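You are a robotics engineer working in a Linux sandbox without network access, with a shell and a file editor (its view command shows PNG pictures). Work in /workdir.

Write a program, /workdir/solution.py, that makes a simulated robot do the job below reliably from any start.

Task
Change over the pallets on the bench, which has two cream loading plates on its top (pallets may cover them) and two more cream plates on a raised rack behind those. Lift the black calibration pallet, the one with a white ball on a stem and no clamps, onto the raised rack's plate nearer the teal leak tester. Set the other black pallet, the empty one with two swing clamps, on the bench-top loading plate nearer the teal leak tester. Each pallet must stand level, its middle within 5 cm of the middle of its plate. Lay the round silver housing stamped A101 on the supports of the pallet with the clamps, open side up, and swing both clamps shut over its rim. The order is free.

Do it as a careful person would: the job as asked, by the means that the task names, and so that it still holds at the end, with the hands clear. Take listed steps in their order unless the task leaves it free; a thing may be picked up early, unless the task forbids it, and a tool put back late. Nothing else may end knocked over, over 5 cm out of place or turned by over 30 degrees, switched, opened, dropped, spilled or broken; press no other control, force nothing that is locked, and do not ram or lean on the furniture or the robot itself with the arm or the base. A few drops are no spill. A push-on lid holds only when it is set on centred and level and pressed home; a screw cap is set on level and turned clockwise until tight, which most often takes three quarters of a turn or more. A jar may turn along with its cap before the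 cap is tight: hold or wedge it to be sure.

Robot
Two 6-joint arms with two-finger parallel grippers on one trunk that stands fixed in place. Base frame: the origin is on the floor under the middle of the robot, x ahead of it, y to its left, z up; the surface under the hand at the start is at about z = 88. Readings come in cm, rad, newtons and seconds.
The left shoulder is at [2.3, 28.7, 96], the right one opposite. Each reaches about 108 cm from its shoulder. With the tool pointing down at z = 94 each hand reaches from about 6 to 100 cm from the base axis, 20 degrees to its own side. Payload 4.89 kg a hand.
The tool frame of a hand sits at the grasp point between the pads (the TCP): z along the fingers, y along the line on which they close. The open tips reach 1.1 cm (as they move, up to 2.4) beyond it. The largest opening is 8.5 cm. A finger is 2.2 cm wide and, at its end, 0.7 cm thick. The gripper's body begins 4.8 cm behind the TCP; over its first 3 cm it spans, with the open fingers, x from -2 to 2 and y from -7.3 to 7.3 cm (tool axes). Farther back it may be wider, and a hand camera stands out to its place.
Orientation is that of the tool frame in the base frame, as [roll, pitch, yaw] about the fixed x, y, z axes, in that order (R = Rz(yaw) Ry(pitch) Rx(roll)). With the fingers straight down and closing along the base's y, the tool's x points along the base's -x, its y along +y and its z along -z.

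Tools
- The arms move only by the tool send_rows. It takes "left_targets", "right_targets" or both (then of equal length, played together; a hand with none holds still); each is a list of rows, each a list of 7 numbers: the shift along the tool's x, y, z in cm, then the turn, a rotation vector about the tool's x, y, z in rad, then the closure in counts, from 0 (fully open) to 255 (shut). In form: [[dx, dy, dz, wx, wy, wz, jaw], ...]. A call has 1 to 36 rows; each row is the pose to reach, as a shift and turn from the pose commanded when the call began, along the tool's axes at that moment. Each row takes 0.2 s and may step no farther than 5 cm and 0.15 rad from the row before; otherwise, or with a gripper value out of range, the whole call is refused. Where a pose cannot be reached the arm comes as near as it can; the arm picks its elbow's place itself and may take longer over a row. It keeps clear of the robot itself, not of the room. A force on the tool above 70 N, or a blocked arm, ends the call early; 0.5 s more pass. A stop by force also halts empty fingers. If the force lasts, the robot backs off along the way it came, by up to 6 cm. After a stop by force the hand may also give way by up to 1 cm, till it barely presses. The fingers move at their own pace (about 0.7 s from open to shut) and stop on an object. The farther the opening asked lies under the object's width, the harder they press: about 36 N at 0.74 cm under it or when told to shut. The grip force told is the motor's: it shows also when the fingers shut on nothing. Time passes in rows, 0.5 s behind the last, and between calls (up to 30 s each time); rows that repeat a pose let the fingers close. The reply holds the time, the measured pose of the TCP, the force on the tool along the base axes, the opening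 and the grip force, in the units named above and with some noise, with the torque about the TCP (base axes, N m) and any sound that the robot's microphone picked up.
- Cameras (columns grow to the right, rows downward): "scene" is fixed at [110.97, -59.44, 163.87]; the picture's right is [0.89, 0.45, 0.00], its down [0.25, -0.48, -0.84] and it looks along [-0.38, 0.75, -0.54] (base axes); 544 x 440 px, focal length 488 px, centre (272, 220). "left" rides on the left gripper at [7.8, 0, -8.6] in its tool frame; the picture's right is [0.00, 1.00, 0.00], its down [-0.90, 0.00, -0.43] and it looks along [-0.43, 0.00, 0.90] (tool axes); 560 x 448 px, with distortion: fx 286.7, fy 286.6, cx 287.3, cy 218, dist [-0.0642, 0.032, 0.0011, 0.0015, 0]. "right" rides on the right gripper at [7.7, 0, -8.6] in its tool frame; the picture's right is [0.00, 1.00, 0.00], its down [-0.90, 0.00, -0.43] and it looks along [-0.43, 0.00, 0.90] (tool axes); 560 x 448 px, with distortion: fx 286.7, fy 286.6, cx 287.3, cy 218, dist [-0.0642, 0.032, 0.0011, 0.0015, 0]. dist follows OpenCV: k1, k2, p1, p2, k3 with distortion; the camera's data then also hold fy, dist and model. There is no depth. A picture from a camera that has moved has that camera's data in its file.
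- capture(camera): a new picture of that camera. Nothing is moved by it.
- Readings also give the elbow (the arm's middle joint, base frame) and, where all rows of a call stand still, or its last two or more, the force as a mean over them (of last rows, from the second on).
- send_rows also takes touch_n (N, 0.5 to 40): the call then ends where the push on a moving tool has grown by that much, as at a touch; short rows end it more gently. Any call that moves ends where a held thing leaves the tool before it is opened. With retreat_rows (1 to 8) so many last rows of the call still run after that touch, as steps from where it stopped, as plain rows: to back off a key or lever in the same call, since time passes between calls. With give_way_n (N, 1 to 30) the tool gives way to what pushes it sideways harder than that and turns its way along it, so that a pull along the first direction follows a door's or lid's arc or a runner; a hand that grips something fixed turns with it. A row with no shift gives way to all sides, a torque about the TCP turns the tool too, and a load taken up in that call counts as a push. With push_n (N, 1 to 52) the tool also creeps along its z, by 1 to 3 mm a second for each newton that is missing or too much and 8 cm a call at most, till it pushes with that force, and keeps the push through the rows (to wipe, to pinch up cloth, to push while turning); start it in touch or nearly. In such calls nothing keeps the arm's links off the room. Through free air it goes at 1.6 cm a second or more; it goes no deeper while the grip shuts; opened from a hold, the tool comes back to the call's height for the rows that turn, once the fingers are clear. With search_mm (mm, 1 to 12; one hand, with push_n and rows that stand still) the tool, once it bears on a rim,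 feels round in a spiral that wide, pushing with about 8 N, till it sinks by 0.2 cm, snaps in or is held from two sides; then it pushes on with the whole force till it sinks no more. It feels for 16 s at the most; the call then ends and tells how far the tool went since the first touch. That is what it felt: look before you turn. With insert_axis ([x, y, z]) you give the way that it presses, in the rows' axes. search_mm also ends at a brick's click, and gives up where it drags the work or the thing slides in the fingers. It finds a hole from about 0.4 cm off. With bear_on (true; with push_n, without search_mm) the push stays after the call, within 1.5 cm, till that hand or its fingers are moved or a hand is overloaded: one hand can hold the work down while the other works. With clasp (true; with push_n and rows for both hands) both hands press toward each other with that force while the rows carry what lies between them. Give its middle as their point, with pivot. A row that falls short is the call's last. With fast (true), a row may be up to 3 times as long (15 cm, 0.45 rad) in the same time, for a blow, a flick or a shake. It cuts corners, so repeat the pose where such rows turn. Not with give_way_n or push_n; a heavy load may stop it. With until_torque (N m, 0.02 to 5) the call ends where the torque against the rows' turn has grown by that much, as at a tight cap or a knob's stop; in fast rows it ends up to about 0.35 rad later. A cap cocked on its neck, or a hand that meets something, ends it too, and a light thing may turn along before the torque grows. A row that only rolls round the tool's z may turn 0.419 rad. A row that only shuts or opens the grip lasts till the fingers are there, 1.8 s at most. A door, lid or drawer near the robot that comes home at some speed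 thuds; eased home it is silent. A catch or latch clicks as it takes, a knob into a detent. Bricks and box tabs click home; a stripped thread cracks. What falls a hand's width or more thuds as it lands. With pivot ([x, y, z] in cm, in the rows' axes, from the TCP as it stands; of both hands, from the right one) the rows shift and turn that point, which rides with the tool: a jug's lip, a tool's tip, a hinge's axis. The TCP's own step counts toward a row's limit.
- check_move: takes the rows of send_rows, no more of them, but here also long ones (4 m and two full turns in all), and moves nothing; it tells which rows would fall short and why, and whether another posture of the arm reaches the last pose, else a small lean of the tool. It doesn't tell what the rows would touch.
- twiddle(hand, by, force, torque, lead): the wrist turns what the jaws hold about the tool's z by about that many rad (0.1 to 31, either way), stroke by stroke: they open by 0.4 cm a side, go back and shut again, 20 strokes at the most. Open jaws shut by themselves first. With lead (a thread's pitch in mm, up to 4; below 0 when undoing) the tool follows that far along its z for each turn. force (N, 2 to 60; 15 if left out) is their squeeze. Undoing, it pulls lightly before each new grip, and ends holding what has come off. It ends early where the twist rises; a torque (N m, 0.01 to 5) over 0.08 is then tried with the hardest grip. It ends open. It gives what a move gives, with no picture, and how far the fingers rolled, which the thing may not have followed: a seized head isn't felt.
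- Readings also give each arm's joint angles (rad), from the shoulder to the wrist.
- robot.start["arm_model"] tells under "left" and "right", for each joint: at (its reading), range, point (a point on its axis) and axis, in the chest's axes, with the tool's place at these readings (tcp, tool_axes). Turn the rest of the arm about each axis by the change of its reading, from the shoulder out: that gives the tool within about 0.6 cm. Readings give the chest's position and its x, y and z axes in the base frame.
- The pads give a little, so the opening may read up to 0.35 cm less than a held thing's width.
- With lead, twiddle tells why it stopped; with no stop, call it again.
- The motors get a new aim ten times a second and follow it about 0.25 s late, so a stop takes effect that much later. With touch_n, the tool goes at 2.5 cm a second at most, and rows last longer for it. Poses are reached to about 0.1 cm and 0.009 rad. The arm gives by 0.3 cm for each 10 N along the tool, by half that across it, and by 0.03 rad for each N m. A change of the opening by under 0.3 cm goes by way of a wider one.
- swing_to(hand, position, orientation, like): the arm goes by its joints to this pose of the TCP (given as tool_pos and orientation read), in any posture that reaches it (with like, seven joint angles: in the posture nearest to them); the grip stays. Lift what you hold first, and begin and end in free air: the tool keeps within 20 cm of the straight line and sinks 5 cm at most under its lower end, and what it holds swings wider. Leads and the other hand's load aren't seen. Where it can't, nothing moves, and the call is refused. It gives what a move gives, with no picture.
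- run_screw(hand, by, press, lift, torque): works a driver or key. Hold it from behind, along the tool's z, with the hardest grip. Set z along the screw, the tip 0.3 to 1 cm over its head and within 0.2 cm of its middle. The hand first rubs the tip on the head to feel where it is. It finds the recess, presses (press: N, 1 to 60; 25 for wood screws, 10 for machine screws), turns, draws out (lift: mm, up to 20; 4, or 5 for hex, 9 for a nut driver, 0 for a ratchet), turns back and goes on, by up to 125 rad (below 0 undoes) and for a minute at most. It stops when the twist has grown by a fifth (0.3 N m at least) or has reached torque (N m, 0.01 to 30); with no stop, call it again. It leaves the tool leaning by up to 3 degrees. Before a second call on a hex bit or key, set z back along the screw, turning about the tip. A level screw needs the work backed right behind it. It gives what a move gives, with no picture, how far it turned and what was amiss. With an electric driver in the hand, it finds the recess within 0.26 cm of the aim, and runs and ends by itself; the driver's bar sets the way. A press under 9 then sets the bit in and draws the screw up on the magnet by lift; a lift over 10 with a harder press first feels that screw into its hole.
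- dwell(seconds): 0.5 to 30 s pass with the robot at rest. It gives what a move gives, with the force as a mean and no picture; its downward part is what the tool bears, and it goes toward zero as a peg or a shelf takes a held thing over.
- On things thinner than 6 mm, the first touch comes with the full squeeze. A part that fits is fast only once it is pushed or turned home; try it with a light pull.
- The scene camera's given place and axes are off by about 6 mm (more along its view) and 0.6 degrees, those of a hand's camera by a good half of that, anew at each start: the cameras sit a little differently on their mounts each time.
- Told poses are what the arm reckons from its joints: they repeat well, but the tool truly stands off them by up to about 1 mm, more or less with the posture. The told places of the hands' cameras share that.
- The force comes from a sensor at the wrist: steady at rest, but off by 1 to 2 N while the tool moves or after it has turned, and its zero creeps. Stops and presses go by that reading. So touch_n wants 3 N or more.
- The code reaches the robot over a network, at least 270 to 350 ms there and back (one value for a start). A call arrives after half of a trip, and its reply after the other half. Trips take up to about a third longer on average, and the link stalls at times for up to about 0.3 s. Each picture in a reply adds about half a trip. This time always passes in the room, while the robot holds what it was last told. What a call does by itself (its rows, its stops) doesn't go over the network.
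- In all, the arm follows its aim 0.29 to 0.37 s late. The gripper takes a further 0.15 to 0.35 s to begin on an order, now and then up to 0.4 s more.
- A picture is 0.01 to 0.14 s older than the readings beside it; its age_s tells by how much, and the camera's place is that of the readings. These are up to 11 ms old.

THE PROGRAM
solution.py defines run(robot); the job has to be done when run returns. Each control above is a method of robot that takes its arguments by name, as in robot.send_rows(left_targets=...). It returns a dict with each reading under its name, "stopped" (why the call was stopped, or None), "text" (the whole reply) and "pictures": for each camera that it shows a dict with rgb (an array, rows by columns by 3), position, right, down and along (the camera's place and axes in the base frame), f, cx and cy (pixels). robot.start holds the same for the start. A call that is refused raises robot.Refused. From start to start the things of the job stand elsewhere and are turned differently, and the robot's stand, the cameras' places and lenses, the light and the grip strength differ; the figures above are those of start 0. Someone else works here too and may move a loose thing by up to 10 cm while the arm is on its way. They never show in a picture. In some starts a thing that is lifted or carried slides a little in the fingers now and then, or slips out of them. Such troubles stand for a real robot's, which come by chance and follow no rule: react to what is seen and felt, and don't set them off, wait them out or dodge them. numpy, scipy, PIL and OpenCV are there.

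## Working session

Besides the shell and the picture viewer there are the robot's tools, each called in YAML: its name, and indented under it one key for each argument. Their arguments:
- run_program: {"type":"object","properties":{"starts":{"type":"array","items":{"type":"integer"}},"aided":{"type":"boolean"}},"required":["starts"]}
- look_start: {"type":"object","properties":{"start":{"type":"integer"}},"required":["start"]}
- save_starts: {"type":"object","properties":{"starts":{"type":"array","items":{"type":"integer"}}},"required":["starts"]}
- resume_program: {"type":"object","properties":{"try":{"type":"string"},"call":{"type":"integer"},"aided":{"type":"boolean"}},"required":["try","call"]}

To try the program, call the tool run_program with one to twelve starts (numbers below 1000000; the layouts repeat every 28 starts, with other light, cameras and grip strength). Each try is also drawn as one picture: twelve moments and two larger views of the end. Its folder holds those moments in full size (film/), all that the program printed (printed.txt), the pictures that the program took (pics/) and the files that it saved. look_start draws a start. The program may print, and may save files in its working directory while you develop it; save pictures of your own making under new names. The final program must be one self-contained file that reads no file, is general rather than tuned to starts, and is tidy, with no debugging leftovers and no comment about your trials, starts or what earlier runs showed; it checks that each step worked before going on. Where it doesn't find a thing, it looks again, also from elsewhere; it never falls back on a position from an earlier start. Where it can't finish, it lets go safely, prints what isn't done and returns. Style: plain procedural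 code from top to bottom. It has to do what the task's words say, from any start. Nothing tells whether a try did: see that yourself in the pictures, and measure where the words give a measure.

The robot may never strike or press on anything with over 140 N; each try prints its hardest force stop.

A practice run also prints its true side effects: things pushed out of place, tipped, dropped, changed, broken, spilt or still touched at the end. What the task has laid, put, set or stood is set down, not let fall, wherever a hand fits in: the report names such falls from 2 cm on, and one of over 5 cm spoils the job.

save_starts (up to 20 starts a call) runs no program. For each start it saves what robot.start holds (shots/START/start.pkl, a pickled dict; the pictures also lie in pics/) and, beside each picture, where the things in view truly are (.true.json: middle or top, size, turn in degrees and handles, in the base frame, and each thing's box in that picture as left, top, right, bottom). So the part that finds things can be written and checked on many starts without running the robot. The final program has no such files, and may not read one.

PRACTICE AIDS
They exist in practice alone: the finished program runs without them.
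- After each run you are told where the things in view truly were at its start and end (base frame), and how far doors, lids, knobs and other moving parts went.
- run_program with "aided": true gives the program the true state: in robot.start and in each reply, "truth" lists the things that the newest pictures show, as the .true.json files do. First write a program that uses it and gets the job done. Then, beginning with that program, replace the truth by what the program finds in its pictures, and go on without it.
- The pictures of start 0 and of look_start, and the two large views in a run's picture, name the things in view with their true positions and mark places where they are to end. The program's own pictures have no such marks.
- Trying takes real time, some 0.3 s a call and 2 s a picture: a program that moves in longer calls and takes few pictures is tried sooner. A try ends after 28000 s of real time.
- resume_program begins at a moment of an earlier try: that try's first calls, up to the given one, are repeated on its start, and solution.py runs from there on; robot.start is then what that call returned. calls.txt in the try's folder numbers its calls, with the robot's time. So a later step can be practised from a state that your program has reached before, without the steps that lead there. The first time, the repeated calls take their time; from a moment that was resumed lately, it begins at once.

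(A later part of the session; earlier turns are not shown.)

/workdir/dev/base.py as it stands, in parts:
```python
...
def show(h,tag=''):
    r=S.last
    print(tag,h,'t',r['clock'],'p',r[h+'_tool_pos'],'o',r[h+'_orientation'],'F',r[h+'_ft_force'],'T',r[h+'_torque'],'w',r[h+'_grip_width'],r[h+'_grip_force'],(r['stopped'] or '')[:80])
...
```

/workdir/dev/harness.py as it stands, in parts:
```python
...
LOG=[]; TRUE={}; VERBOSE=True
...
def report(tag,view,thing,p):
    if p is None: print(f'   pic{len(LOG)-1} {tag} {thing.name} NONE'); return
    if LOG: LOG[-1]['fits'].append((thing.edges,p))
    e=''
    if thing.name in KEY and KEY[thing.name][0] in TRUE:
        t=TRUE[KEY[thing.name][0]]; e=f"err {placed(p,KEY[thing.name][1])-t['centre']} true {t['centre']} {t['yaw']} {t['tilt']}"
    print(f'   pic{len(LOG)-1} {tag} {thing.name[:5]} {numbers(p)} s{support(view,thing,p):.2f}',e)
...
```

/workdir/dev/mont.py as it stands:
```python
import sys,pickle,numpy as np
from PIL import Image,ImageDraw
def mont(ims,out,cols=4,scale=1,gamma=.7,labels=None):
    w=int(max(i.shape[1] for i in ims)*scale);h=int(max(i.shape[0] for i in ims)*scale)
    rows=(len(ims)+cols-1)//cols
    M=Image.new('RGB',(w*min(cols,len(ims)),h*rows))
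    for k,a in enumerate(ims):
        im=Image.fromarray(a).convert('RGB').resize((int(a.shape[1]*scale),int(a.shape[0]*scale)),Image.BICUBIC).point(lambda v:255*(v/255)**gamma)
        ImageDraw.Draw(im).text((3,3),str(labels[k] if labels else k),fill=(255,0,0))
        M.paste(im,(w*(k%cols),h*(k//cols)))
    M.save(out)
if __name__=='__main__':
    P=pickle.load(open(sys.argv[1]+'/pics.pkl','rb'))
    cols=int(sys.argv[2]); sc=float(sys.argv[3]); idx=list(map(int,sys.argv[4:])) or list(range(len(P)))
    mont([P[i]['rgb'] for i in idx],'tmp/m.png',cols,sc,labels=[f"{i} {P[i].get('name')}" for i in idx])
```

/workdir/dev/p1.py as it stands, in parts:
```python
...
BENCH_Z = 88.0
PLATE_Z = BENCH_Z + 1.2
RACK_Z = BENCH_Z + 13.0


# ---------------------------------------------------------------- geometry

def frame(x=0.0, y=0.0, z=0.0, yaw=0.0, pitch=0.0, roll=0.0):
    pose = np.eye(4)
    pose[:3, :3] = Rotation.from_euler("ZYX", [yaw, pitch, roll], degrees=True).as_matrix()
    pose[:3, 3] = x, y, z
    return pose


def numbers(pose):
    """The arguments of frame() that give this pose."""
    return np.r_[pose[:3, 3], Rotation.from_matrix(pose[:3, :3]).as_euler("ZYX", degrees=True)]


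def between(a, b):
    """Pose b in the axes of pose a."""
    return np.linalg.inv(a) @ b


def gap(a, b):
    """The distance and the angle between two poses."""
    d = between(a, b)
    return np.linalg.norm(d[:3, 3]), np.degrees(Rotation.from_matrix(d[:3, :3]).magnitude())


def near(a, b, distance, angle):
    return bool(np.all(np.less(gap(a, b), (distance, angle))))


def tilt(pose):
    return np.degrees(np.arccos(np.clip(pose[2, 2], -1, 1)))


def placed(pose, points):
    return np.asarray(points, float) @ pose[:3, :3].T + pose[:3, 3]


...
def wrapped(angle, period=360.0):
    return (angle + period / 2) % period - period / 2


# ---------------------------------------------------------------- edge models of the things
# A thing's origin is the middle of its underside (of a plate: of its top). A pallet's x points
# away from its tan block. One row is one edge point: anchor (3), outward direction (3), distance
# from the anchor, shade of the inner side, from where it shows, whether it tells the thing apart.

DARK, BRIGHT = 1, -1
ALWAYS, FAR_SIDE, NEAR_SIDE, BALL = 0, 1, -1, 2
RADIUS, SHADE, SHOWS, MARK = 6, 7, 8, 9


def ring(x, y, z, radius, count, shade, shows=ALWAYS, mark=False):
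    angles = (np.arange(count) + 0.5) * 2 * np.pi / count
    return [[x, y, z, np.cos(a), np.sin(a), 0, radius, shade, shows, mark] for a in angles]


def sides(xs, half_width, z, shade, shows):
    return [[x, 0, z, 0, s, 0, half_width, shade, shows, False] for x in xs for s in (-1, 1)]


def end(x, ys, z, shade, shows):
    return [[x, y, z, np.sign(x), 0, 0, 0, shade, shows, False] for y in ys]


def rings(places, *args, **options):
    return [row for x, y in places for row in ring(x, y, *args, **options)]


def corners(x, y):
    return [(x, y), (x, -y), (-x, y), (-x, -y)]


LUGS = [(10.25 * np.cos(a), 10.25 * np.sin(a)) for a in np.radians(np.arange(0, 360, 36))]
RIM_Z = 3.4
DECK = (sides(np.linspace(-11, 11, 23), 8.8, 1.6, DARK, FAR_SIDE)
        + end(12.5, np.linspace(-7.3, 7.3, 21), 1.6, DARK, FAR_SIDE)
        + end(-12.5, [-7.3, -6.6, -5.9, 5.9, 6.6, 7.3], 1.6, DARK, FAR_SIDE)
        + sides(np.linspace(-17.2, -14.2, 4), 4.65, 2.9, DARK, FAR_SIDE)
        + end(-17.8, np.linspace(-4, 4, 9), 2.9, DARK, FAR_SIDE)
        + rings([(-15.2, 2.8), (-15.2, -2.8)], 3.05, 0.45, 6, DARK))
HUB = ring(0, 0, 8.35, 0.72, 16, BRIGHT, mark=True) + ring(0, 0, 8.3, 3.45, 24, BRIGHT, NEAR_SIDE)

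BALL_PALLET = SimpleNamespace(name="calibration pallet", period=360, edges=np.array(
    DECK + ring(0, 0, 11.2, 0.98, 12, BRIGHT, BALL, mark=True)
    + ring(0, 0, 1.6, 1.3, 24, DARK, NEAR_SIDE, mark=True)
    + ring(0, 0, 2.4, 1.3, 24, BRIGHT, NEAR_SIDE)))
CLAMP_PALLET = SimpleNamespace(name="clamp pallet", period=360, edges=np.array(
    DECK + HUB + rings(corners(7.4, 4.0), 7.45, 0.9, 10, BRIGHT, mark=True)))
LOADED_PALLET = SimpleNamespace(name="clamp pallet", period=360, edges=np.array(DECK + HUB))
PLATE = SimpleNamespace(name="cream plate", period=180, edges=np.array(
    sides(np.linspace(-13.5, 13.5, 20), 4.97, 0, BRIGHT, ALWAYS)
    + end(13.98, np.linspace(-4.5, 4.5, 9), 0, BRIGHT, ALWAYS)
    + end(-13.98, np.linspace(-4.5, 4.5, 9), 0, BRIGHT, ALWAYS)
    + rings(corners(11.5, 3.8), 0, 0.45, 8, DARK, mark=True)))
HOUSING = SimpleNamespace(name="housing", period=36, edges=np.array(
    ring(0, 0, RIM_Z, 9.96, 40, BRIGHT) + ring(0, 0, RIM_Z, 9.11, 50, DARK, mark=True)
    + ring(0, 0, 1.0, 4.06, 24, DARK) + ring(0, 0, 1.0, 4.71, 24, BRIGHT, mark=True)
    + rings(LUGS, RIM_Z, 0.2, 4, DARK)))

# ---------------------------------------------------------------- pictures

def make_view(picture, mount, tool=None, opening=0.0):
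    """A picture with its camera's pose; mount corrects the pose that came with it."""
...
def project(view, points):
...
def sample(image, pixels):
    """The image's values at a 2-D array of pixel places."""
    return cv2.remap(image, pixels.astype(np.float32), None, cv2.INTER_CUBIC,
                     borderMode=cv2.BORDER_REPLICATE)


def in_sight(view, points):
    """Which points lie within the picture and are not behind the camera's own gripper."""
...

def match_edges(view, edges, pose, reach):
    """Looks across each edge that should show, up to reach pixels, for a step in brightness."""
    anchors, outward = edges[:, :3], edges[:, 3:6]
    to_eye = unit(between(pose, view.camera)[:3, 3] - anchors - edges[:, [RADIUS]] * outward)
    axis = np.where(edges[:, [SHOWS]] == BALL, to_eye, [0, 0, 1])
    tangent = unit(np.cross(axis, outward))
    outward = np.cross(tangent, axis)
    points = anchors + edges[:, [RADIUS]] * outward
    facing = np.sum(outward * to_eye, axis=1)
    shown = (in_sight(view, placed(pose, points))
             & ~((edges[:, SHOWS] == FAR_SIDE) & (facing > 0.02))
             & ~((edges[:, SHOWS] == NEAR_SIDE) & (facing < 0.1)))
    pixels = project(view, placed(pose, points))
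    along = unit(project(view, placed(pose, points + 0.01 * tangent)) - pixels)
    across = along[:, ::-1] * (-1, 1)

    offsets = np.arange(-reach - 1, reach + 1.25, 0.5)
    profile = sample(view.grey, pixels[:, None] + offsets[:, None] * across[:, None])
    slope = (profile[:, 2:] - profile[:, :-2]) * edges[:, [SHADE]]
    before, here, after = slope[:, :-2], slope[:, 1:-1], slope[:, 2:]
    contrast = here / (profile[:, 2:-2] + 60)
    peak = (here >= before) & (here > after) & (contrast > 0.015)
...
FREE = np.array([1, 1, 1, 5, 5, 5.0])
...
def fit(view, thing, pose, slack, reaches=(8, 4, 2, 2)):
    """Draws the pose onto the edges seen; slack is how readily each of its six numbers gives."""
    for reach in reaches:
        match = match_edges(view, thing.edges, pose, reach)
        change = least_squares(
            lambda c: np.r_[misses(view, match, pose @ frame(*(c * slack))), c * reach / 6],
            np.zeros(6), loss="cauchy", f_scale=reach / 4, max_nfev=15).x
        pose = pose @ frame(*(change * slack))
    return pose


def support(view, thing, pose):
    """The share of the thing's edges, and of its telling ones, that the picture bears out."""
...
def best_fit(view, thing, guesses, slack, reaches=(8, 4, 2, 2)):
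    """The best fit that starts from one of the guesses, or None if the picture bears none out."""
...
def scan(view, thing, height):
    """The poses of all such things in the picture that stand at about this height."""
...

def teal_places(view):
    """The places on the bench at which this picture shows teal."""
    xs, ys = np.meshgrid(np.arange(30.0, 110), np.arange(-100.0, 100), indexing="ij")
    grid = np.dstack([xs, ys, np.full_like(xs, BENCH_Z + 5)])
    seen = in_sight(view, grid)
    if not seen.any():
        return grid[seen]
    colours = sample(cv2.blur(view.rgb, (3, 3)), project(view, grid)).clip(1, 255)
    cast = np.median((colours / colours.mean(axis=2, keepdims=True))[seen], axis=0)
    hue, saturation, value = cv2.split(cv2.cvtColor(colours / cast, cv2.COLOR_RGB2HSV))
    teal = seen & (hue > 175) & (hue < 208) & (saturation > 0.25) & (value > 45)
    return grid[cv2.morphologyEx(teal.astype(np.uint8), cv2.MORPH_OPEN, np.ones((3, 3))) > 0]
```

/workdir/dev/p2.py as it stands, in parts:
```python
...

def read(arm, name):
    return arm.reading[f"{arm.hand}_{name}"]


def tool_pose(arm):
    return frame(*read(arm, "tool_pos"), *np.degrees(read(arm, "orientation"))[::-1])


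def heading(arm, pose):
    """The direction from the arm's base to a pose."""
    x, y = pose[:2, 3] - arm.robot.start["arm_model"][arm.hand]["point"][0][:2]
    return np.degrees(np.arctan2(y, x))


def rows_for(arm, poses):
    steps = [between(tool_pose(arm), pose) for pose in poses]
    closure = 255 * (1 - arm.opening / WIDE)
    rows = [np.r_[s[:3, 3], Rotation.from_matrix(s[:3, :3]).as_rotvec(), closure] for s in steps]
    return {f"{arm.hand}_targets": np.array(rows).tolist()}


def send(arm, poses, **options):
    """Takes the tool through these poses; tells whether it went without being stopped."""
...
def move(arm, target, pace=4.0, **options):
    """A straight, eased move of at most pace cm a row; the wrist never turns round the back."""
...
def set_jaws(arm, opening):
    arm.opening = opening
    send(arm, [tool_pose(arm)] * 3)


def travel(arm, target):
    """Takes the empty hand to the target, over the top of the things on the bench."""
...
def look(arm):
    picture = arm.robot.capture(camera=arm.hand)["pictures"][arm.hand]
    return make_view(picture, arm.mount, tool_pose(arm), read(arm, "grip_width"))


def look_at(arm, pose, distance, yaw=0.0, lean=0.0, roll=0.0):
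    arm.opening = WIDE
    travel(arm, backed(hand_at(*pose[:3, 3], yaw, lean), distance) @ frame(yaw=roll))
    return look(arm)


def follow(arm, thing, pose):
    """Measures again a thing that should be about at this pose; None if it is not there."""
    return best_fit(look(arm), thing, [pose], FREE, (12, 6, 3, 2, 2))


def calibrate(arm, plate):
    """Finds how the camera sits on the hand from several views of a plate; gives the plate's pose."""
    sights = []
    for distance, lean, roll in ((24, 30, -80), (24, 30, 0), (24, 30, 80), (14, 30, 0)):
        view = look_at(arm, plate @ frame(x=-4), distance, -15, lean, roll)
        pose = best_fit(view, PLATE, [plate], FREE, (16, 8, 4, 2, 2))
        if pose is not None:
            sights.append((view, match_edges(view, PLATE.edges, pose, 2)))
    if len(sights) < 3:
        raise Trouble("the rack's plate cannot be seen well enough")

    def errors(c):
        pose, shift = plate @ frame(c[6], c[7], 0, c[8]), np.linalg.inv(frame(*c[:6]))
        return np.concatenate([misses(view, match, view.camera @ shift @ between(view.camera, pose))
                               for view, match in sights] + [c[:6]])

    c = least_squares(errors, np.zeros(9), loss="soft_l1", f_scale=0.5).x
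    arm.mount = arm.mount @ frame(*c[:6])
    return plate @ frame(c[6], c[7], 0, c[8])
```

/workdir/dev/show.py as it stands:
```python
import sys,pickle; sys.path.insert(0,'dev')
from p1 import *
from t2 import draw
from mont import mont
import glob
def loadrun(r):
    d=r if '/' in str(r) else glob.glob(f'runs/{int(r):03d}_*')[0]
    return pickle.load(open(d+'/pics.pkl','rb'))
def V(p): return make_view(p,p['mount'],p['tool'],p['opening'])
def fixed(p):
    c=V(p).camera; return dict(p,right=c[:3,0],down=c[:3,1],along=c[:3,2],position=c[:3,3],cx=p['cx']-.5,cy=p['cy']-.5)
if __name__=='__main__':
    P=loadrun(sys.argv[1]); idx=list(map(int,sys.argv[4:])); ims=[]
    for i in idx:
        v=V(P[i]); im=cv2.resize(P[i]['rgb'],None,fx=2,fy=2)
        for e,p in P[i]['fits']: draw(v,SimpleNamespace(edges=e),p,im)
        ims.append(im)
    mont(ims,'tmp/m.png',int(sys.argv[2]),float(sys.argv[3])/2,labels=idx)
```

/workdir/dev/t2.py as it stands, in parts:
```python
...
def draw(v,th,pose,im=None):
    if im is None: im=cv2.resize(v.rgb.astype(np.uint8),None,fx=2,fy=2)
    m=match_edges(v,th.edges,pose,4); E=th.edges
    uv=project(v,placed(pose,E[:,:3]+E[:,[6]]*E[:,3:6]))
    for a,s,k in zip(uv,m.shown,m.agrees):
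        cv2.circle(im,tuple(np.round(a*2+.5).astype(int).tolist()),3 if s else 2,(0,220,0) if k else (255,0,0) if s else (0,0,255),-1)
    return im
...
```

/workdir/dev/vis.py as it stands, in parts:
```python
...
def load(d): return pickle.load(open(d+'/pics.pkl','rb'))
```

View /workdir/tmp/m.png

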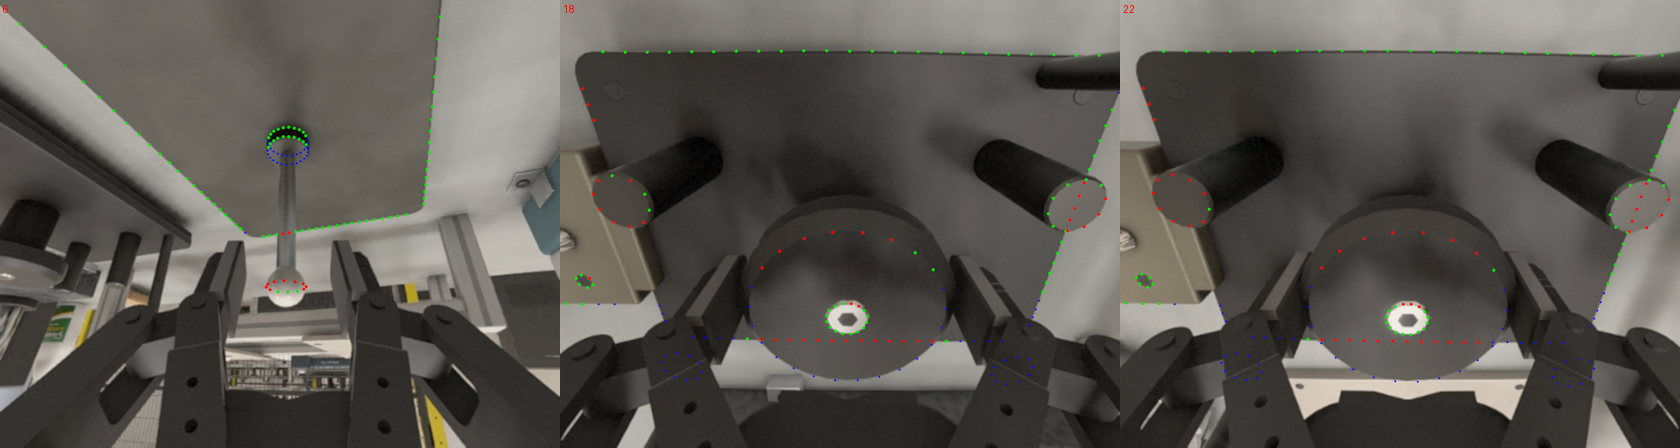

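```bash
cd /workdir; python - <<'E'
s=open('dev/p1.py').read()
s=s.replace('''HUB = ring(0, 0, 8.35, 0.72, 16, BRIGHT, mark=True) + ring(0, 0, 8.3, 3.45, 24, BRIGHT, NEAR_SIDE)
''','''HUB = ring(0, 0, 8.35, 0.72, 16, BRIGHT, mark=True)
''')
s=s.replace('''LOADED_PALLET = SimpleNamespace(name="clamp pallet", period=360, edges=np.array(DECK + HUB))
''','')
s=s.replace('''def match_edges(view, edges, pose, reach):
    """Looks across each edge that should show, up to reach pixels, for a step in brightness."""
''','''def match_edges(view, thing, pose, reach):
    """Looks across each edge that should show, up to reach pixels, for a step in brightness."""
    edges = thing.edges
''')
s=s.replace('''    pixels = project(view, placed(pose, points))
    along =''','''    if thing is CLAMP_PALLET:
        rise = BOSS_Z - points[:, 2]
        crossing = points + to_eye * (rise / to_eye[:, 2])[:, None]
        shown &= (rise < 0) | (np.hypot(crossing[:, 0], crossing[:, 1]) > BOSS_RADIUS)
    pixels = project(view, placed(pose, points))
    along =''')
s=s.replace('RIM_Z = 3.4\n','RIM_Z = 3.4\nBOSS_Z, BOSS_RADIUS = 7.8, 3.96\n')
s=s.replace('match_edges(view, thing.edges, pose','match_edges(view, thing, pose')
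s=s.replace('''def teal_places(view):''','''def clamp_angle(view, shut):
    """By how much the clamp on this pivot stands open, from where its dark arm lies; or None."""
    angles = np.arange(-30, 125, 1.0)
    spots = [(x, y, 0) for y in (-0.3, 0.3, -0.9, 0.9) for x in (1.9, 2.3, 2.7, 3.1)]
    points = np.array([placed(shut @ frame(yaw=a), spots) for a in angles])
    shades = np.log(sample(view.grey, project(view, points)) + 40).reshape(-1, 4, 4).mean(axis=2)
    contrast = shades[:, 2:].mean(axis=1) - shades[:, :2].mean(axis=1)
    contrast *= in_sight(view, points).all(axis=1)
    return angles[contrast.argmax()] if contrast.max() > 0.15 else None


def teal_places(view):''')
open('dev/p1.py','w').write(s)
s=open('dev/p2.py').read().replace('PLATE.edges','PLATE'); open('dev/p2.py','w').write(s)
s=open('dev/t2.py').read().replace('match_edges(v,th.edges','match_edges(v,th'); open('dev/t2.py','w').write(s)
s=open('dev/harness.py').read().replace('append((thing.edges,p))','append((thing.name,p))'); open('dev/harness.py','w').write(s)
s=open('dev/show.py').read().replace('SimpleNamespace(edges=e)','TH(e)').replace('def V(p)','''def TH(e):
    L=(BALL_PALLET,CLAMP_PALLET,PLATE,HOUSING)
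    return [t for t in L if (t.name==e if isinstance(e,str) else np.allclose(t.edges[-1],e[-1]))][0]
def V(p)'''); open('dev/show.py','w').write(s)
E
cat > dev/t3.py <<'E'
import sys; sys.path.insert(0,'dev')
from show import *
P=loadrun(sys.argv[1])
for i,p in enumerate(P):
    for e,pose in p['fits']:
        th=TH(e)
        if th is CLAMP_PALLET:
            q=fit(V(p),th,pose@frame(.2,-.2,.2,1,1,-1),FREE,(12,6,3,2,2))
            print(i,th.name[:5],'%.2f'%support(V(p),th,q),numbers(q),numbers(between(pose,q)))
for i in (26,38,39,40,43,44,47,48):
    print(i,[clamp_angle(V(P[i]),frame(70.5,27.55,89.3,.5)@frame(8.9*s,8*s,11.5,132+90*s)) for s in (1,-1)])
E
python dev/t3.py 6; grep -n "check_move" -r dev runs/*/printed.txt runs/*/calls.txt | head
```

```text
16 clamp 0.96 [70.53  2.59 89.34  0.71 -0.11 -0.16] [-0.   -0.    0.    0.   -0.01 -0.01]
17 clamp 0.88 [70.52  2.6  89.34  0.74 -0.19 -0.03] [-0.    0.   -0.    0.01  0.01  0.07]
18 clamp 0.77 [70.52  2.6  89.35  0.75 -0.19 -0.05] [-0.    0.    0.    0.   -0.    0.03]
19 clamp 0.76 [70.5   2.6  89.35  0.68 -0.16 -0.04] [ 0.    0.   -0.   -0.    0.01  0.01]
20 clamp 0.79 [70.51  2.54 92.43  0.66 -0.37 -0.34] [-0.    0.    0.    0.   -0.01  0.01]
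21 clamp 0.77 [70.54  2.68 92.31  0.66 -0.07  0.22] [-0.    0.    0.    0.   -0.02  0.03]
22 clamp 0.66 [70.56 27.47 92.38 -0.2  -0.13 -0.23] [ 0.  0. -0.  0. -0. -0.]
23 clamp 0.66 [70.49 27.46 90.7  -0.17 -0.11 -0.21] [-0.01 -0.    0.01  0.01 -0.04  0.03]
24 clamp 0.71 [70.49 27.58 89.38  0.34 -0.19  0.13] [-0.01  0.    0.    0.01 -0.02  0.04]
25 clamp 0.68 [70.48 27.59 89.36  0.49 -0.15 -0.05] [-0.    0.   -0.    0.01 -0.01  0.04]
26 clamp 0.98 [70.49 27.59 89.31  0.5  -0.09 -0.1 ] [ 0.    0.    0.    0.   -0.    0.01]
26 [np.float64(-30.0), None]
38 [np.float64(33.0), np.float64(86.0)]
39 [np.float64(-18.0), np.float64(50.0)]
40 [np.float64(42.0), None]
43 [np.float64(0.0), None]
44 [None, np.float64(57.0)]
47 [None, np.float64(47.0)]
48 [np.float64(-6.0), np.float64(50.0)]
```

```bash
cd /workdir; cat > dev/t4.py <<'E'
import sys; sys.path.insert(0,'dev')
from show import *
P=loadrun(6); ims=[]
for i,s,a in ((26,1,95),(38,-1,95),(39,1,95),(39,-1,95),(40,1,95),(44,-1,95),(43,1,0),(47,-1,0),(48,1,0),(48,-1,0)):
    v=V(P[i]); T=frame(70.5,27.55,89.3,.5)@frame(8.9*s,8*s,11.5,132+90*s)@frame(yaw=a)
    c=project(v,placed(T,[(.8,0,.8)]))[0]; k=3; h=50
    M=np.array([[k,0,-(c[0]-h)*k],[0,k,-(c[1]-h)*k]])
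    im=cv2.warpAffine(P[i]['rgb'],M,(2*h*k,2*h*k),flags=cv2.INTER_CUBIC)
    for pts,col in (([(x,y,0) for x in (1.9,2.3,2.7,3.1) for y in (-.56,.56)],(0,255,0)),([(x,y,1.8) for x in (-1.5,-.75,0,.75,1.5) for y in (-.58,.58)],(255,0,0))):
        for u in project(v,placed(T,pts)): cv2.circle(im,tuple((M@np.r_[u,1]).round().astype(int).tolist()),2,col,-1)
    ims.append(im)
mont(ims,'tmp/m.png',5,1)
E
python dev/t4.py
```

```text
(no output)
```

View /workdir/tmp/m.png

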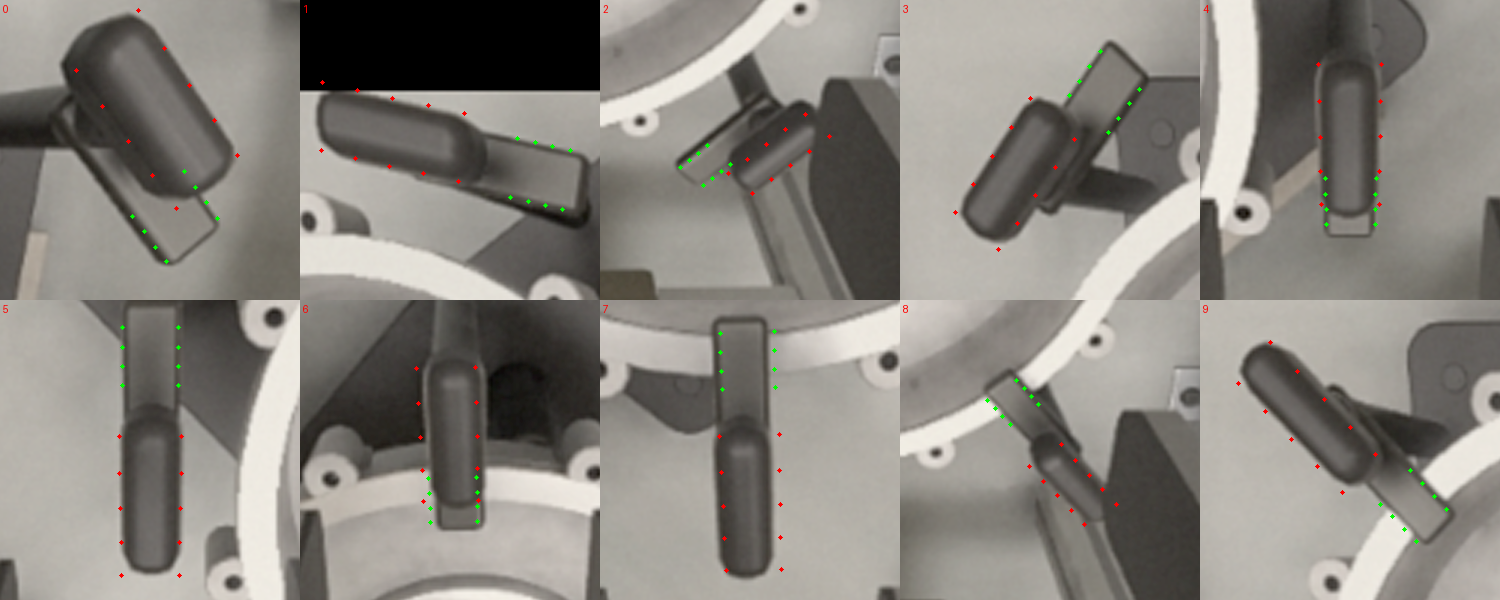

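```bash
cd /workdir; cat > dev/t4.py <<'E'
import sys; sys.path.insert(0,'dev')
from show import *
P=loadrun(6)
CLAMP = SimpleNamespace(name="clamp", edges=np.array(
    sides(np.linspace(-1.1, 1.1, 8), 0.55, 1.8, DARK, ALWAYS)
    + sides(np.linspace(1.8, 3.2, 8), 0.56, 0, DARK, ALWAYS)
    + end(3.38, np.linspace(-0.35, 0.35, 5), 0, DARK, ALWAYS)))
def score(v,T,a,d=.2):
    E=CLAMP.edges; pose=T@frame(yaw=a)
    pts=np.array([placed(pose,E[:,:3]+(E[:,[RADIUS]]+k)*E[:,3:6]) for k in (-d,0,d)])
    g=np.log(sample(v.grey,project(v,pts))+40)
    return (np.clip(g[2]-g[:2].min(0),0,.3)*in_sight(v,pts[2])).mean()/.3
for i,s,a in ((26,1,95),(38,-1,95),(39,1,95),(39,-1,95),(40,1,95),(44,-1,95),(43,1,0),(47,-1,0),(48,1,0),(48,-1,0)):
    v=V(P[i]); T=frame(70.5,27.55,89.3,.5)@frame(8.9*s,8*s,11.5,132+90*s)
    A=np.arange(-15,115,5)
    m=[match_edges(v,CLAMP,T@frame(yaw=b),4) for b in A]
    print(i,s,a,np.array([k.agrees.sum() for k in m]))
    sc=np.array([score(v,T,b) for b in A]); print('    ',A[sc.argmax()],(sc*99).astype(int))
E
python dev/t4.py
```

```text
26 1 95 [ 2  3  2  5  2  3  4  4  2  5  2  2  4  3  1  1  4  4  4  4  6 13 21 12  6  5]
     95 [16 13 11 10 12 13 20 20 13 14 18 16 17 24 17 18 23 26 28 28 42 67 72 39 29 30]
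38 -1 95 [ 3  5  4  5  6  5  7  5  5  2  0  2  2  5  6  4  3  3  6  7  7 12 13  7  5  3]
     90 [14 17 16 13 13 18 23 21 18 13 15 21 29 36 40 37 29 28 31 28 48 53 46 35 27 22]
39 1 95 [ 7  1  2  7  4  1  2  3  2  3  4  6  8  7  4  5  3  3  2  4 10 10 14 15  8  7]
     90 [24 16  9  7  4  4  4  7 10 16 22 27 28 22 16 13 14 14 13 18 28 31 11 10 12 13]
39 -1 95 [ 3  5  4  3  3  1  2  4  4  3  9  2  5  7 11  6  6  6  8  8  4 10 21 12  8  6]
     95 [ 8  9  7  4  4  8 14 13 17 30 38 48 46 55 51 30 30 31 36 33 39 70 89 62 43 32]
40 1 95 [ 2  4  4  4  1  5  6  3  3  4  4  8  3  6  5  4  7  7 10  9 11 20 29 15 10  4]
     95 [23 20 15 15 21 28 29 21 12 13 25 43 47 31 28 19 26 30 36 38 52 71 72 49 41 37]
44 -1 95 [ 6  7  3  2  3  1  3  6  4  3  3  3  5  5 10  4  5  4  4  4  9 18 30 18 11  4]
     95 [21 20 13  8  4  6 11 15 14 14 18 23 30 37 45 48 33 27 33 36 46 54 63 61 52 42]
43 1 0 [12 11  8  8 17 12  8  6  9  7  6  1  4  8  6 10 12  8 11  5  2  6  8 11 13 11]
     5 [17 15 34 73 76 48 30 24 22 19 14 11 23 35 40 47 48 43 35 27 26 36 32 24 31 35]
47 -1 0 [ 9  8 11  5 17 10  9  8  7  4  7  6 15 11 12  7  4  1  2  1  1  0  0  0  0  2]
     0 [34 45 58 90 88 51 38 30 23 23 27 49 57 44 33 22 14  9  5  3  2  1  1  1  4  7]
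48 1 0 [13  4 12 17  5  4  5  5  4  2  5  5  8  6  4  1  1  1  5  4  4  3  8  3  7  6]
     0 [31 38 54 57 28 17  9 10  8 12 20 26 29 22 12  7  5  7  6  6  6  7  8  8  8 10]
48 -1 0 [ 6  7 10 24 18 11  7  9  6  3  8  6  8  7  8  6  7  6  4  6  1  1  4  3  3  2]
     0 [32 41 52 86 80 43 39 35 33 32 39 51 46 54 47 29 25 20 24 22 12  9  7  6  8 10]
```

```bash
cd /workdir; python - <<'E'
s=open('dev/p1.py').read()
a=s.index('def clamp_angle'); b=s.index('def teal_places')
s=s[:a]+'''def clamp_angle(view, pivot):
    """How far the clamp on this pivot stands open, by its dark outline; None if it is not seen."""
    angles = np.arange(-15, CLAMP_OPEN + 15, 1.0)
    bands = [CLAMP[:, :3] + (CLAMP[:, [RADIUS]] + out) * CLAMP[:, 3:6] for out in (-0.2, 0, 0.2)]
    scores = []
    for angle in angles:
        points = placed(pivot @ frame(yaw=angle), bands)
        inside, border, outside = np.log(sample(view.grey, project(view, points)) + 40)
        contrast = np.clip((outside - np.minimum(inside, border)) / 0.3, 0, 1)
        scores.append(np.mean(contrast * in_sight(view, points[2])))
    return angles[np.argmax(scores)] if max(scores) > 0.45 else None


'''+s[b:]
a=s.index('BALL_PALLET = '); b=s.index('# ---------------------------------------------------------------- pictures')
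s=s[:a]+'''# period: the turn after which it looks the same; grip: the tool's pose on it; opening: of the
# fingers on their way there; touch: the force (N) that tells it is borne; carry_z: its height
# on the way to its goal.
BALL_PALLET = SimpleNamespace(
    name="calibration pallet", period=360, opening=4.0, touch=18, carry_z=RACK_Z + 2.7,
    grip=backed(hand_at(0, 0, 8.4, yaw=-20, lean=35), 0.4),
    edges=np.array(DECK + ring(0, 0, 11.2, 0.98, 12, BRIGHT, BALL, mark=True)
                   + ring(0, 0, 1.6, 1.3, 24, DARK, NEAR_SIDE, mark=True)
                   + ring(0, 0, 2.4, 1.3, 24, BRIGHT, NEAR_SIDE)))
CLAMP_PALLET = SimpleNamespace(
    name="clamp pallet", period=360, opening=WIDE, touch=18, carry_z=PLATE_Z + 3,
    grip=hand_at(0, 0, 6.7, yaw=-90),
    edges=np.array(DECK + HUB + rings(corners(7.4, 4.0), 7.45, 0.9, 10, BRIGHT, mark=True)))
HOUSING = SimpleNamespace(
    name="housing", period=36, opening=4.0, touch=6, carry_z=PLATE_Z + 16,
    grip=hand_at(0, 9.4, 3.0, side=-9.5),
    edges=np.array(ring(0, 0, RIM_Z, 9.96, 40, BRIGHT) + ring(0, 0, 1.0, 4.06, 24, DARK)
                   + ring(0, 0, RIM_Z, 9.11, 50, DARK, mark=True)
                   + ring(0, 0, 1.0, 4.71, 24, BRIGHT, mark=True)
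                   + rings(LUGS, RIM_Z, 0.2, 4, DARK)))
PLATE = SimpleNamespace(
    name="cream plate", period=180,
    edges=np.array(sides(np.linspace(-13.5, 13.5, 20), 4.97, 0, BRIGHT, ALWAYS)
                   + end(13.98, np.linspace(-4.5, 4.5, 9), 0, BRIGHT, ALWAYS)
                   + end(-13.98, np.linspace(-4.5, 4.5, 9), 0, BRIGHT, ALWAYS)
                   + rings(corners(11.5, 3.8), 0, 0.45, 8, DARK, mark=True)))

# On the clamp pallet: the housing's seat, with its lugs clear of the clamps, and the shut clamps.
SEAT = frame(z=7.5, yaw=60)
PIVOTS = [frame(8.9, 8.0, 11.5, yaw=222), frame(-8.9, -8.0, 11.5, yaw=42)]
CLAMP_SHUT, CLAMP_OPEN = 0, 95
CLAMP = np.array(sides(np.linspace(-1.1, 1.1, 8), 0.55, 1.8, DARK, ALWAYS)
                 + sides(np.linspace(1.8, 3.2, 8), 0.56, 0, DARK, ALWAYS)
                 + end(3.38, np.linspace(-0.35, 0.35, 5), 0, DARK, ALWAYS))


'''+s[b:]
s=s.replace('''RACK_Z = BENCH_Z + 13.0
''','''RACK_Z = BENCH_Z + 13.0
TRAVEL_Z = BENCH_Z + 21.0
WIDE = 8.5


class Trouble(Exception):
    """A step cannot be finished."""
''')
s=s.replace('''    return (angle + period / 2) % period - period / 2
''','''    return (angle + period / 2) % period - period / 2


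DOWN = frame(pitch=180)


def hand_at(x, y, z, yaw=0.0, lean=0.0, side=0.0):
    """A tool pose with the fingers down, leaning ahead and to the left by these angles."""
    return frame(x, y, z, yaw, -lean, side) @ DOWN


def raised(pose, by):
    return frame(z=by) @ pose


def backed(tool, by):
    return tool @ frame(z=-by)


def level_at(pose, height):
    x, y, _, yaw, _, _ = numbers(pose)
    return frame(x, y, height, yaw)
''')
open('dev/p1.py','w').write(s)
s=open('dev/p2.py').read()
a=s.index('DOWN = '); b=s.index('def read(')
s=s[:a]+s[b:]
a=s.index('def heading('); b=s.index('def rows_for(')
s=s[:a]+'''def gripping(arm):
    return arm.opening == 0 and read(arm, "grip_width") > 0.4


'''+s[b:]
s=s.replace('''def follow(arm''','''def survey(arm, pose, distance):
    """A view of a place from the side of the arm's base; the farther away, the more it leans."""
    x, y = pose[:2, 3] - arm.robot.start["arm_model"][arm.hand]["point"][0][:2]
    lean = np.clip(np.hypot(x, y) - 60, 0, 30)
    return look_at(arm, pose, distance, np.degrees(np.arctan2(y, x)), lean)


def follow(arm''')
s=s.replace('''    for distance, lean, roll in ((24, 30, -80), (24, 30, 0), (24, 30, 80), (14, 30, 0)):
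        view = look_at(arm, plate @ frame(x=-4), distance, -15, lean, roll)
''','''    for stand in ((24, -35, 30, -80), (24, -15, 25, 0), (24, 5, 30, 80), (14, -15, 40, 0)):
        view = look_at(arm, plate @ frame(x=-4), *stand)
''')
open('dev/p2.py','w').write(s)
E
cat > dev/p3.py <<'E'


# ---------------------------------------------------------------- finding

def find_tester(left, right):
    """The place of the teal leak tester."""
    views = [make_view(left.robot.start["pictures"]["scene"], np.eye(4)), look(left), look(right)]
    places = np.concatenate([teal_places(view) for view in views])
    for arm in (left, right):
        if len(places) < 50:
            places = teal_places(survey(arm, frame(60, 50 * arm.side, BENCH_Z), 40))
    if len(places) < 50:
        raise Trouble("the leak tester is not in sight")
    return frame(*np.median(places, axis=0))


def find_rack_plate(arm, tester):
    """The one of the rack's two plates that is nearer the tester."""
    plates = []
    for x, y in ((95, 15), (90, 30), (95, 0), (80, 15), (95, 45)):
        for plate in scan(survey(arm, frame(x, y * arm.side, RACK_Z), 27), PLATE, RACK_Z):
            if abs(plate[2, 3] - RACK_Z) < 3 and all(gap(plate, p)[0] > 8 for p in plates):
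                plates.append(level_at(plate, RACK_Z))
        if len(plates) >= 2:
            return min(plates, key=lambda plate: gap(plate, tester)[0])
    raise Trouble("the rack's two plates are not in sight")


def find(arm, thing, around, within=200):
    """Looks for a thing at a likely place, then over the bench; a second view must bear it out."""
    spots = [frame(x, y * arm.side, BENCH_Z) for x in (36, 60) for y in (-28, -5, 18, 40)]
    spots.sort(key=lambda spot: gap(spot, around)[0])
    for spot in [around] + spots:
        poses = scan(survey(arm, spot, 30), thing, spot[2, 3])
        for pose in sorted(poses, key=lambda pose: gap(pose, around)[0]):
            if gap(pose, around)[0] < within:
                view = survey(arm, raised(pose, 5), 22)
                pose = best_fit(view, thing, [pose], FREE, (12, 6, 3, 2, 2))
                if pose is not None:
                    return pose
    raise Trouble(f"the {thing.name} is not in sight")


# ---------------------------------------------------------------- handling

def pick(arm, thing, pose):
    """Closes in on a thing, measuring it anew at each stop, and grips it; gives its pose."""
    distances = [12, 4, 0]
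    arm.opening = thing.opening
    travel(arm, backed(pose @ thing.grip, distances[0]))
    for _ in range(8):
        pose = follow(arm, thing, pose)
        if pose is None:
            raise Trouble(f"the {thing.name} is no longer where it was")
        grip = pose @ thing.grip
        if near(tool_pose(arm), backed(grip, distances[0]), 0.25 + distances[0] / 20, 3):
            distances.pop(0)
        if not distances:
            set_jaws(arm, 0)
            arm.load, arm.trail = thing, []
            return held_pose(arm, between(pose, tool_pose(arm)))
        if not move(arm, backed(grip, distances[0]), touch_n=6):
            break
    raise Trouble(f"the fingers did not get round the {thing.name}")


def held_pose(arm, grip):
    """The pose of the load, which may have slid since the tool sat on it at this grip."""
    if not gripping(arm):
        raise Trouble(f"the {arm.load.name} is not between the fingers")
    view = look(arm)
    guesses = [view.tool @ frame(z=out, pitch=swing) @ np.linalg.inv(grip)
               for swing in (0, -5, 5, -10, 10, -16, 16) for out in (0, 0.8)]
    pose = best_fit(view, arm.load, guesses, FREE, (16, 8, 4, 2, 2))
    if pose is None:
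        raise Trouble(f"the {arm.load.name} is not seen in the hand as it was gripped")
    return pose


def within_reach(arm, target):
    """The target, with the hand leaning as much farther ahead as the arm needs to get there."""
    r = arm.robot.check_move(**rows_for(arm, [target]))
    print('CHECK', {k: v for k, v in r.items() if k not in ('pictures', 'truth')})
    return target


def steer(arm, pose, place, distance, angle, touch=10):
    """Takes the load to a place, making up for how it hangs in the fingers; gives its pose."""
    for _ in range(5):
        grip = between(pose, tool_pose(arm))
        target = within_reach(arm, place @ grip)
        if near(tool_pose(arm), target, distance, angle):
            return pose
        move(arm, target, 0.6, touch_n=touch)
        pose = held_pose(arm, grip)
    if not near(pose, place, 3 * distance, 3 * angle):
        raise Trouble(f"the {arm.load.name} does not follow the hand")
    return pose


def carry(arm, pose, goal):
    """Lifts the load and brings it to just over the goal."""
    stops = [raised(pose, 2)]
    if gap(pose, goal)[0] > 3:
        stops += [level_at(p, max(arm.load.carry_z, p[2, 3] + 2)) for p in (pose, goal)]
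    for stop in stops:
        pose = steer(arm, pose, stop, 0.6, 3, 10 if arm.trail else 2 * arm.load.touch)
        arm.trail.append(tool_pose(arm))
    steer(arm, pose, raised(goal, 1.5), 0.12, 0.6)
    arm.trail = []


def let_go(arm):
    """Sets the load down until it is borne, opens and backs off.

    A load that did not get to its goal first goes back to where it came from."""
    if arm.load and gripping(arm):
        for stop in arm.trail[::-1]:
            move(arm, stop, 0.6, touch_n=15)
        while tool_pose(arm)[2, 3] > BENCH_Z + 2 and read(arm, "ft_force")[2] < -2:
            if not move(arm, raised(tool_pose(arm), -2), 0.3, touch_n=arm.load.touch):
                break
    set_jaws(arm, arm.load.opening if arm.load else max(arm.opening, 4.0))
    arm.load = None
    move(arm, backed(tool_pose(arm), 12), touch_n=15)


def rests_on(pose, goal):
    off = between(goal, pose)
    return np.hypot(*off[:2, 3]) < 1.5 and abs(off[2, 3]) < 0.4 and tilt(off) < 1.8


def transfer(arm, thing, pose, goal):
    """Moves a thing until it is seen to rest on the goal; gives its pose there."""
    nudges = [(0, 0), (0, 0), (0.2, 0), (-0.2, 0), (0, 0.2), (0, -0.2)]
    for _ in range(9):
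        turn = numbers(between(pose, goal))[3]
        pose = pose @ frame(yaw=turn - wrapped(turn, thing.period))
        if rests_on(pose, goal):
            return pose
        if not nudges:
            break
        try:
            carry(arm, pick(arm, thing, pose), goal @ frame(*nudges[0]))
            nudges.pop(0)
            pose = goal
        except Trouble as trouble:
            print(f"Trying again: {trouble}.")
        let_go(arm)
        seen = follow(arm, thing, pose)
        pose = find(arm, thing, pose) if seen is None else seen
    raise Trouble(f"the {thing.name} does not come to rest in its place")


def swing(arm, pivot, angle, wanted):
    """Turns a clamp by its knob from its present angle to its stop at the wanted one."""
    x, y, z, yaw, _, _ = numbers(pivot)
    grip = hand_at(x, y, z + 2.7, yaw % 180 - 180 + angle)
    arm.opening = 4.0
    travel(arm, raised(grip, 6))
    if move(arm, grip, touch_n=6):
        set_jaws(arm, 0)
        if gripping(arm):
            turns = np.linspace(0, angle - wanted + 5 * np.sign(angle - wanted), 26)
            send(arm, [grip @ frame(yaw=turn) for turn in turns], until_torque=0.5)
        set_jaws(arm, 4.0)
    move(arm, raised(tool_pose(arm), 6))


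def set_clamps(arm, pallet, wanted):
    """Swings the pallet's clamps until both are seen to stand at the wanted angle."""
    for distance, turn in ((16, -48), (16, -48), (20, -35), (14, -60), (18, -48)):
        view = look_at(arm, pallet @ SEAT, distance, numbers(pallet)[3] + turn)
        angles = [clamp_angle(view, pallet @ pivot) for pivot in PIVOTS]
        amiss = [(pivot, angle) for pivot, angle in zip(PIVOTS, angles)
                 if angle is None or abs(angle - wanted) > 8]
        if not amiss:
            return
        for pivot, angle in amiss:
            if angle is not None:
                swing(arm, pallet @ pivot, angle, wanted)
    raise Trouble("the clamps are not seen at their stops")


# ---------------------------------------------------------------- the job

def run(robot):
    left, right = [SimpleNamespace(robot=robot, hand=hand, side=side, reading=robot.start,
                                   opening=WIDE, mount=np.eye(4), load=None, trail=[])
                   for hand, side in (("left", 1), ("right", -1))]
    arm = left
    to_do = ["calibration pallet onto the rack", "clamp pallet onto the loading plate",
             "housing onto the clamp pallet", "clamps shut"]
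    try:
        tester = find_tester(left, right)
        arm, idle = (left, right) if tester[1, 3] > 0 else (right, left)
        travel(idle, hand_at(25, 65 * idle.side, BENCH_Z + 42))
        rack = calibrate(arm, find_rack_plate(arm, tester))
        station = level_at(rack @ frame(x=-32), PLATE_Z)

        transfer(arm, BALL_PALLET, find(arm, BALL_PALLET, station), rack)
        to_do.pop(0)

        plate = level_at(find(arm, PLATE, station, within=12), PLATE_Z)
        pallet = find(arm, CLAMP_PALLET, station @ frame(y=-25 * arm.side))
        pallet = level_at(transfer(arm, CLAMP_PALLET, pallet, plate), PLATE_Z)
        to_do.pop(0)

        set_clamps(arm, pallet, CLAMP_OPEN)
        housing = find(arm, HOUSING, frame(38, -10 * arm.side, BENCH_Z))
        transfer(arm, HOUSING, housing, pallet @ SEAT)
        to_do.pop(0)

        set_clamps(arm, pallet, CLAMP_SHUT)
        print("Done: both pallets are in place and the housing is clamped.")
    except (Trouble, robot.Refused) as trouble:
        print(f"Stopped: {trouble}. Not done: {'; '.join(to_do)}.")
        if arm.opening == 0:
            let_go(arm)
E
cat >> dev/harness.py <<'E'
_ca=clamp_angle
def clamp_angle(view,pivot):
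    a=_ca(view,pivot); LOG[-1].setdefault('pivots',[]).append(pivot)
    print(f'   pic{len(LOG)-1} clamp',a,[t.get('now') for k,t in TRUE.items() if 'swing clamp' in k]); return a
_cal=calibrate
def calibrate(arm,p):
    p=_cal(arm,p); print('   mount',numbers(arm.mount),'rack',numbers(p)); return p
E
cat > dev/mk.sh <<'E'
#!/bin/sh
cd /workdir; cat dev/p1.py dev/p2.py dev/p3.py $1 > solution.py; python -c "import ast;ast.parse(open('solution.py').read())"; python -B -c "import solution"; wc -l solution.py
E
chmod +x dev/mk.sh; dev/mk.sh dev/harness.py
```

```text
740 solution.py
```

run_program:
  starts: [1]
  aided: true

```text
start 1: the program ran to its end; ended at 14 s after 4 calls; force stops 0; side effects: none; picture: runs/007_start1/film.png
truly, at the start (base frame, cm): calibration pallet middle [62.9, 22.5, 95.3], turned -90.0 degrees; left buffer slot top [97.8, 22.5, 101.0], turned -90.0 degrees; fixture pallet middle [62.8, -2.5, 94.7], turned -90.0 degrees; left loading station top [65.5, 22.5, 89.2], turned -90.0 degrees; cast housing middle [38.7, -29.8, 89.7], turned -157.0 degrees; seat of pallet twenty-two top [65.5, -2.5, 96.7], turned -90.0 degrees; left swing clamp of pallet twenty-two middle [74.7, 5.2, 101.6], turned to 95.0 degrees (shut 0.0, open 95.0); right swing clamp of pallet twenty-two middle [56.3, -10.2, 101.6], turned to 95.0 degrees (shut 0.0, open 95.0)
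truly, at the end (base frame, cm): calibration pallet middle [62.9, 22.5, 95.3], turned -90.0 degrees; left buffer slot top [97.8, 22.5, 101.0], turned -90.0 degrees; fixture pallet middle [62.8, -2.5, 94.7], turned -90.0 degrees; left loading station top [65.5, 22.5, 89.2], turned -90.0 degrees; cast housing middle [38.7, -29.8, 89.7], turned -157.0 degrees; seat of pallet twenty-two top [65.5, -2.5, 96.7], turned -90.0 degrees; left swing clamp of pallet twenty-two middle [74.7, 5.2, 101.6], turned to 95.0 degrees (shut 0.0, open 95.0); right swing clamp of pallet twenty-two middle [56.3, -10.2, 101.6], turned to 95.0 degrees (shut 0.0, open 95.0); lid latch middle [60.0, 43.8, 101.2], turned to 0.0 degrees (shut 0.0, open 95.0)
truly, parts that move: left swing clamp of pallet twenty-two turns from 0 (shut) to 95 (open) degrees: 95 at the start, 95 to 95 on the way, 95 at the end; right swing clamp of pallet twenty-two turns from 0 (shut) to 95 (open) degrees: 95 at the start, 95 to 95 on the way, 95 at the end; lid latch turns from 0 (shut) to 95 (open) degrees: 0 at the start, 0 to 0 on the way, 0 at the end
   t7.0 [ 24.97 -64.81 130.09   0.09  -0.11  -0.02] F[-0.1, 0.2, -1.1] T[-0.02, 0.01, 0.01] w8.53 g0.0  the right upper arm leant on something, up to 65 N hardest press of base, trunk or arm so far: 62 N
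   t13.3 [ 82.06  18.98 124.37 -16.71 -30.02   0.09] F[-1.0, 1.0, -0.8] T[-0.18, -0.19, -0.08] w8.53 g0.0 stopped in row 21 (right hand): the arm was blocked (upper arm on something the right upper arm leant on something, up to 69 N hardest press of base, trunk or arm so far: 69 N stops so far: 1
Stopped: the arm was stopped on its way (stopped in row 21 (right hand): the arm was blocked (upper arm on something outside); the commanded pose is now the measured one). Not done: calibration pallet onto the rack; clamp pallet onto the loading plate; housing onto the clamp pallet; clamps shut.
```

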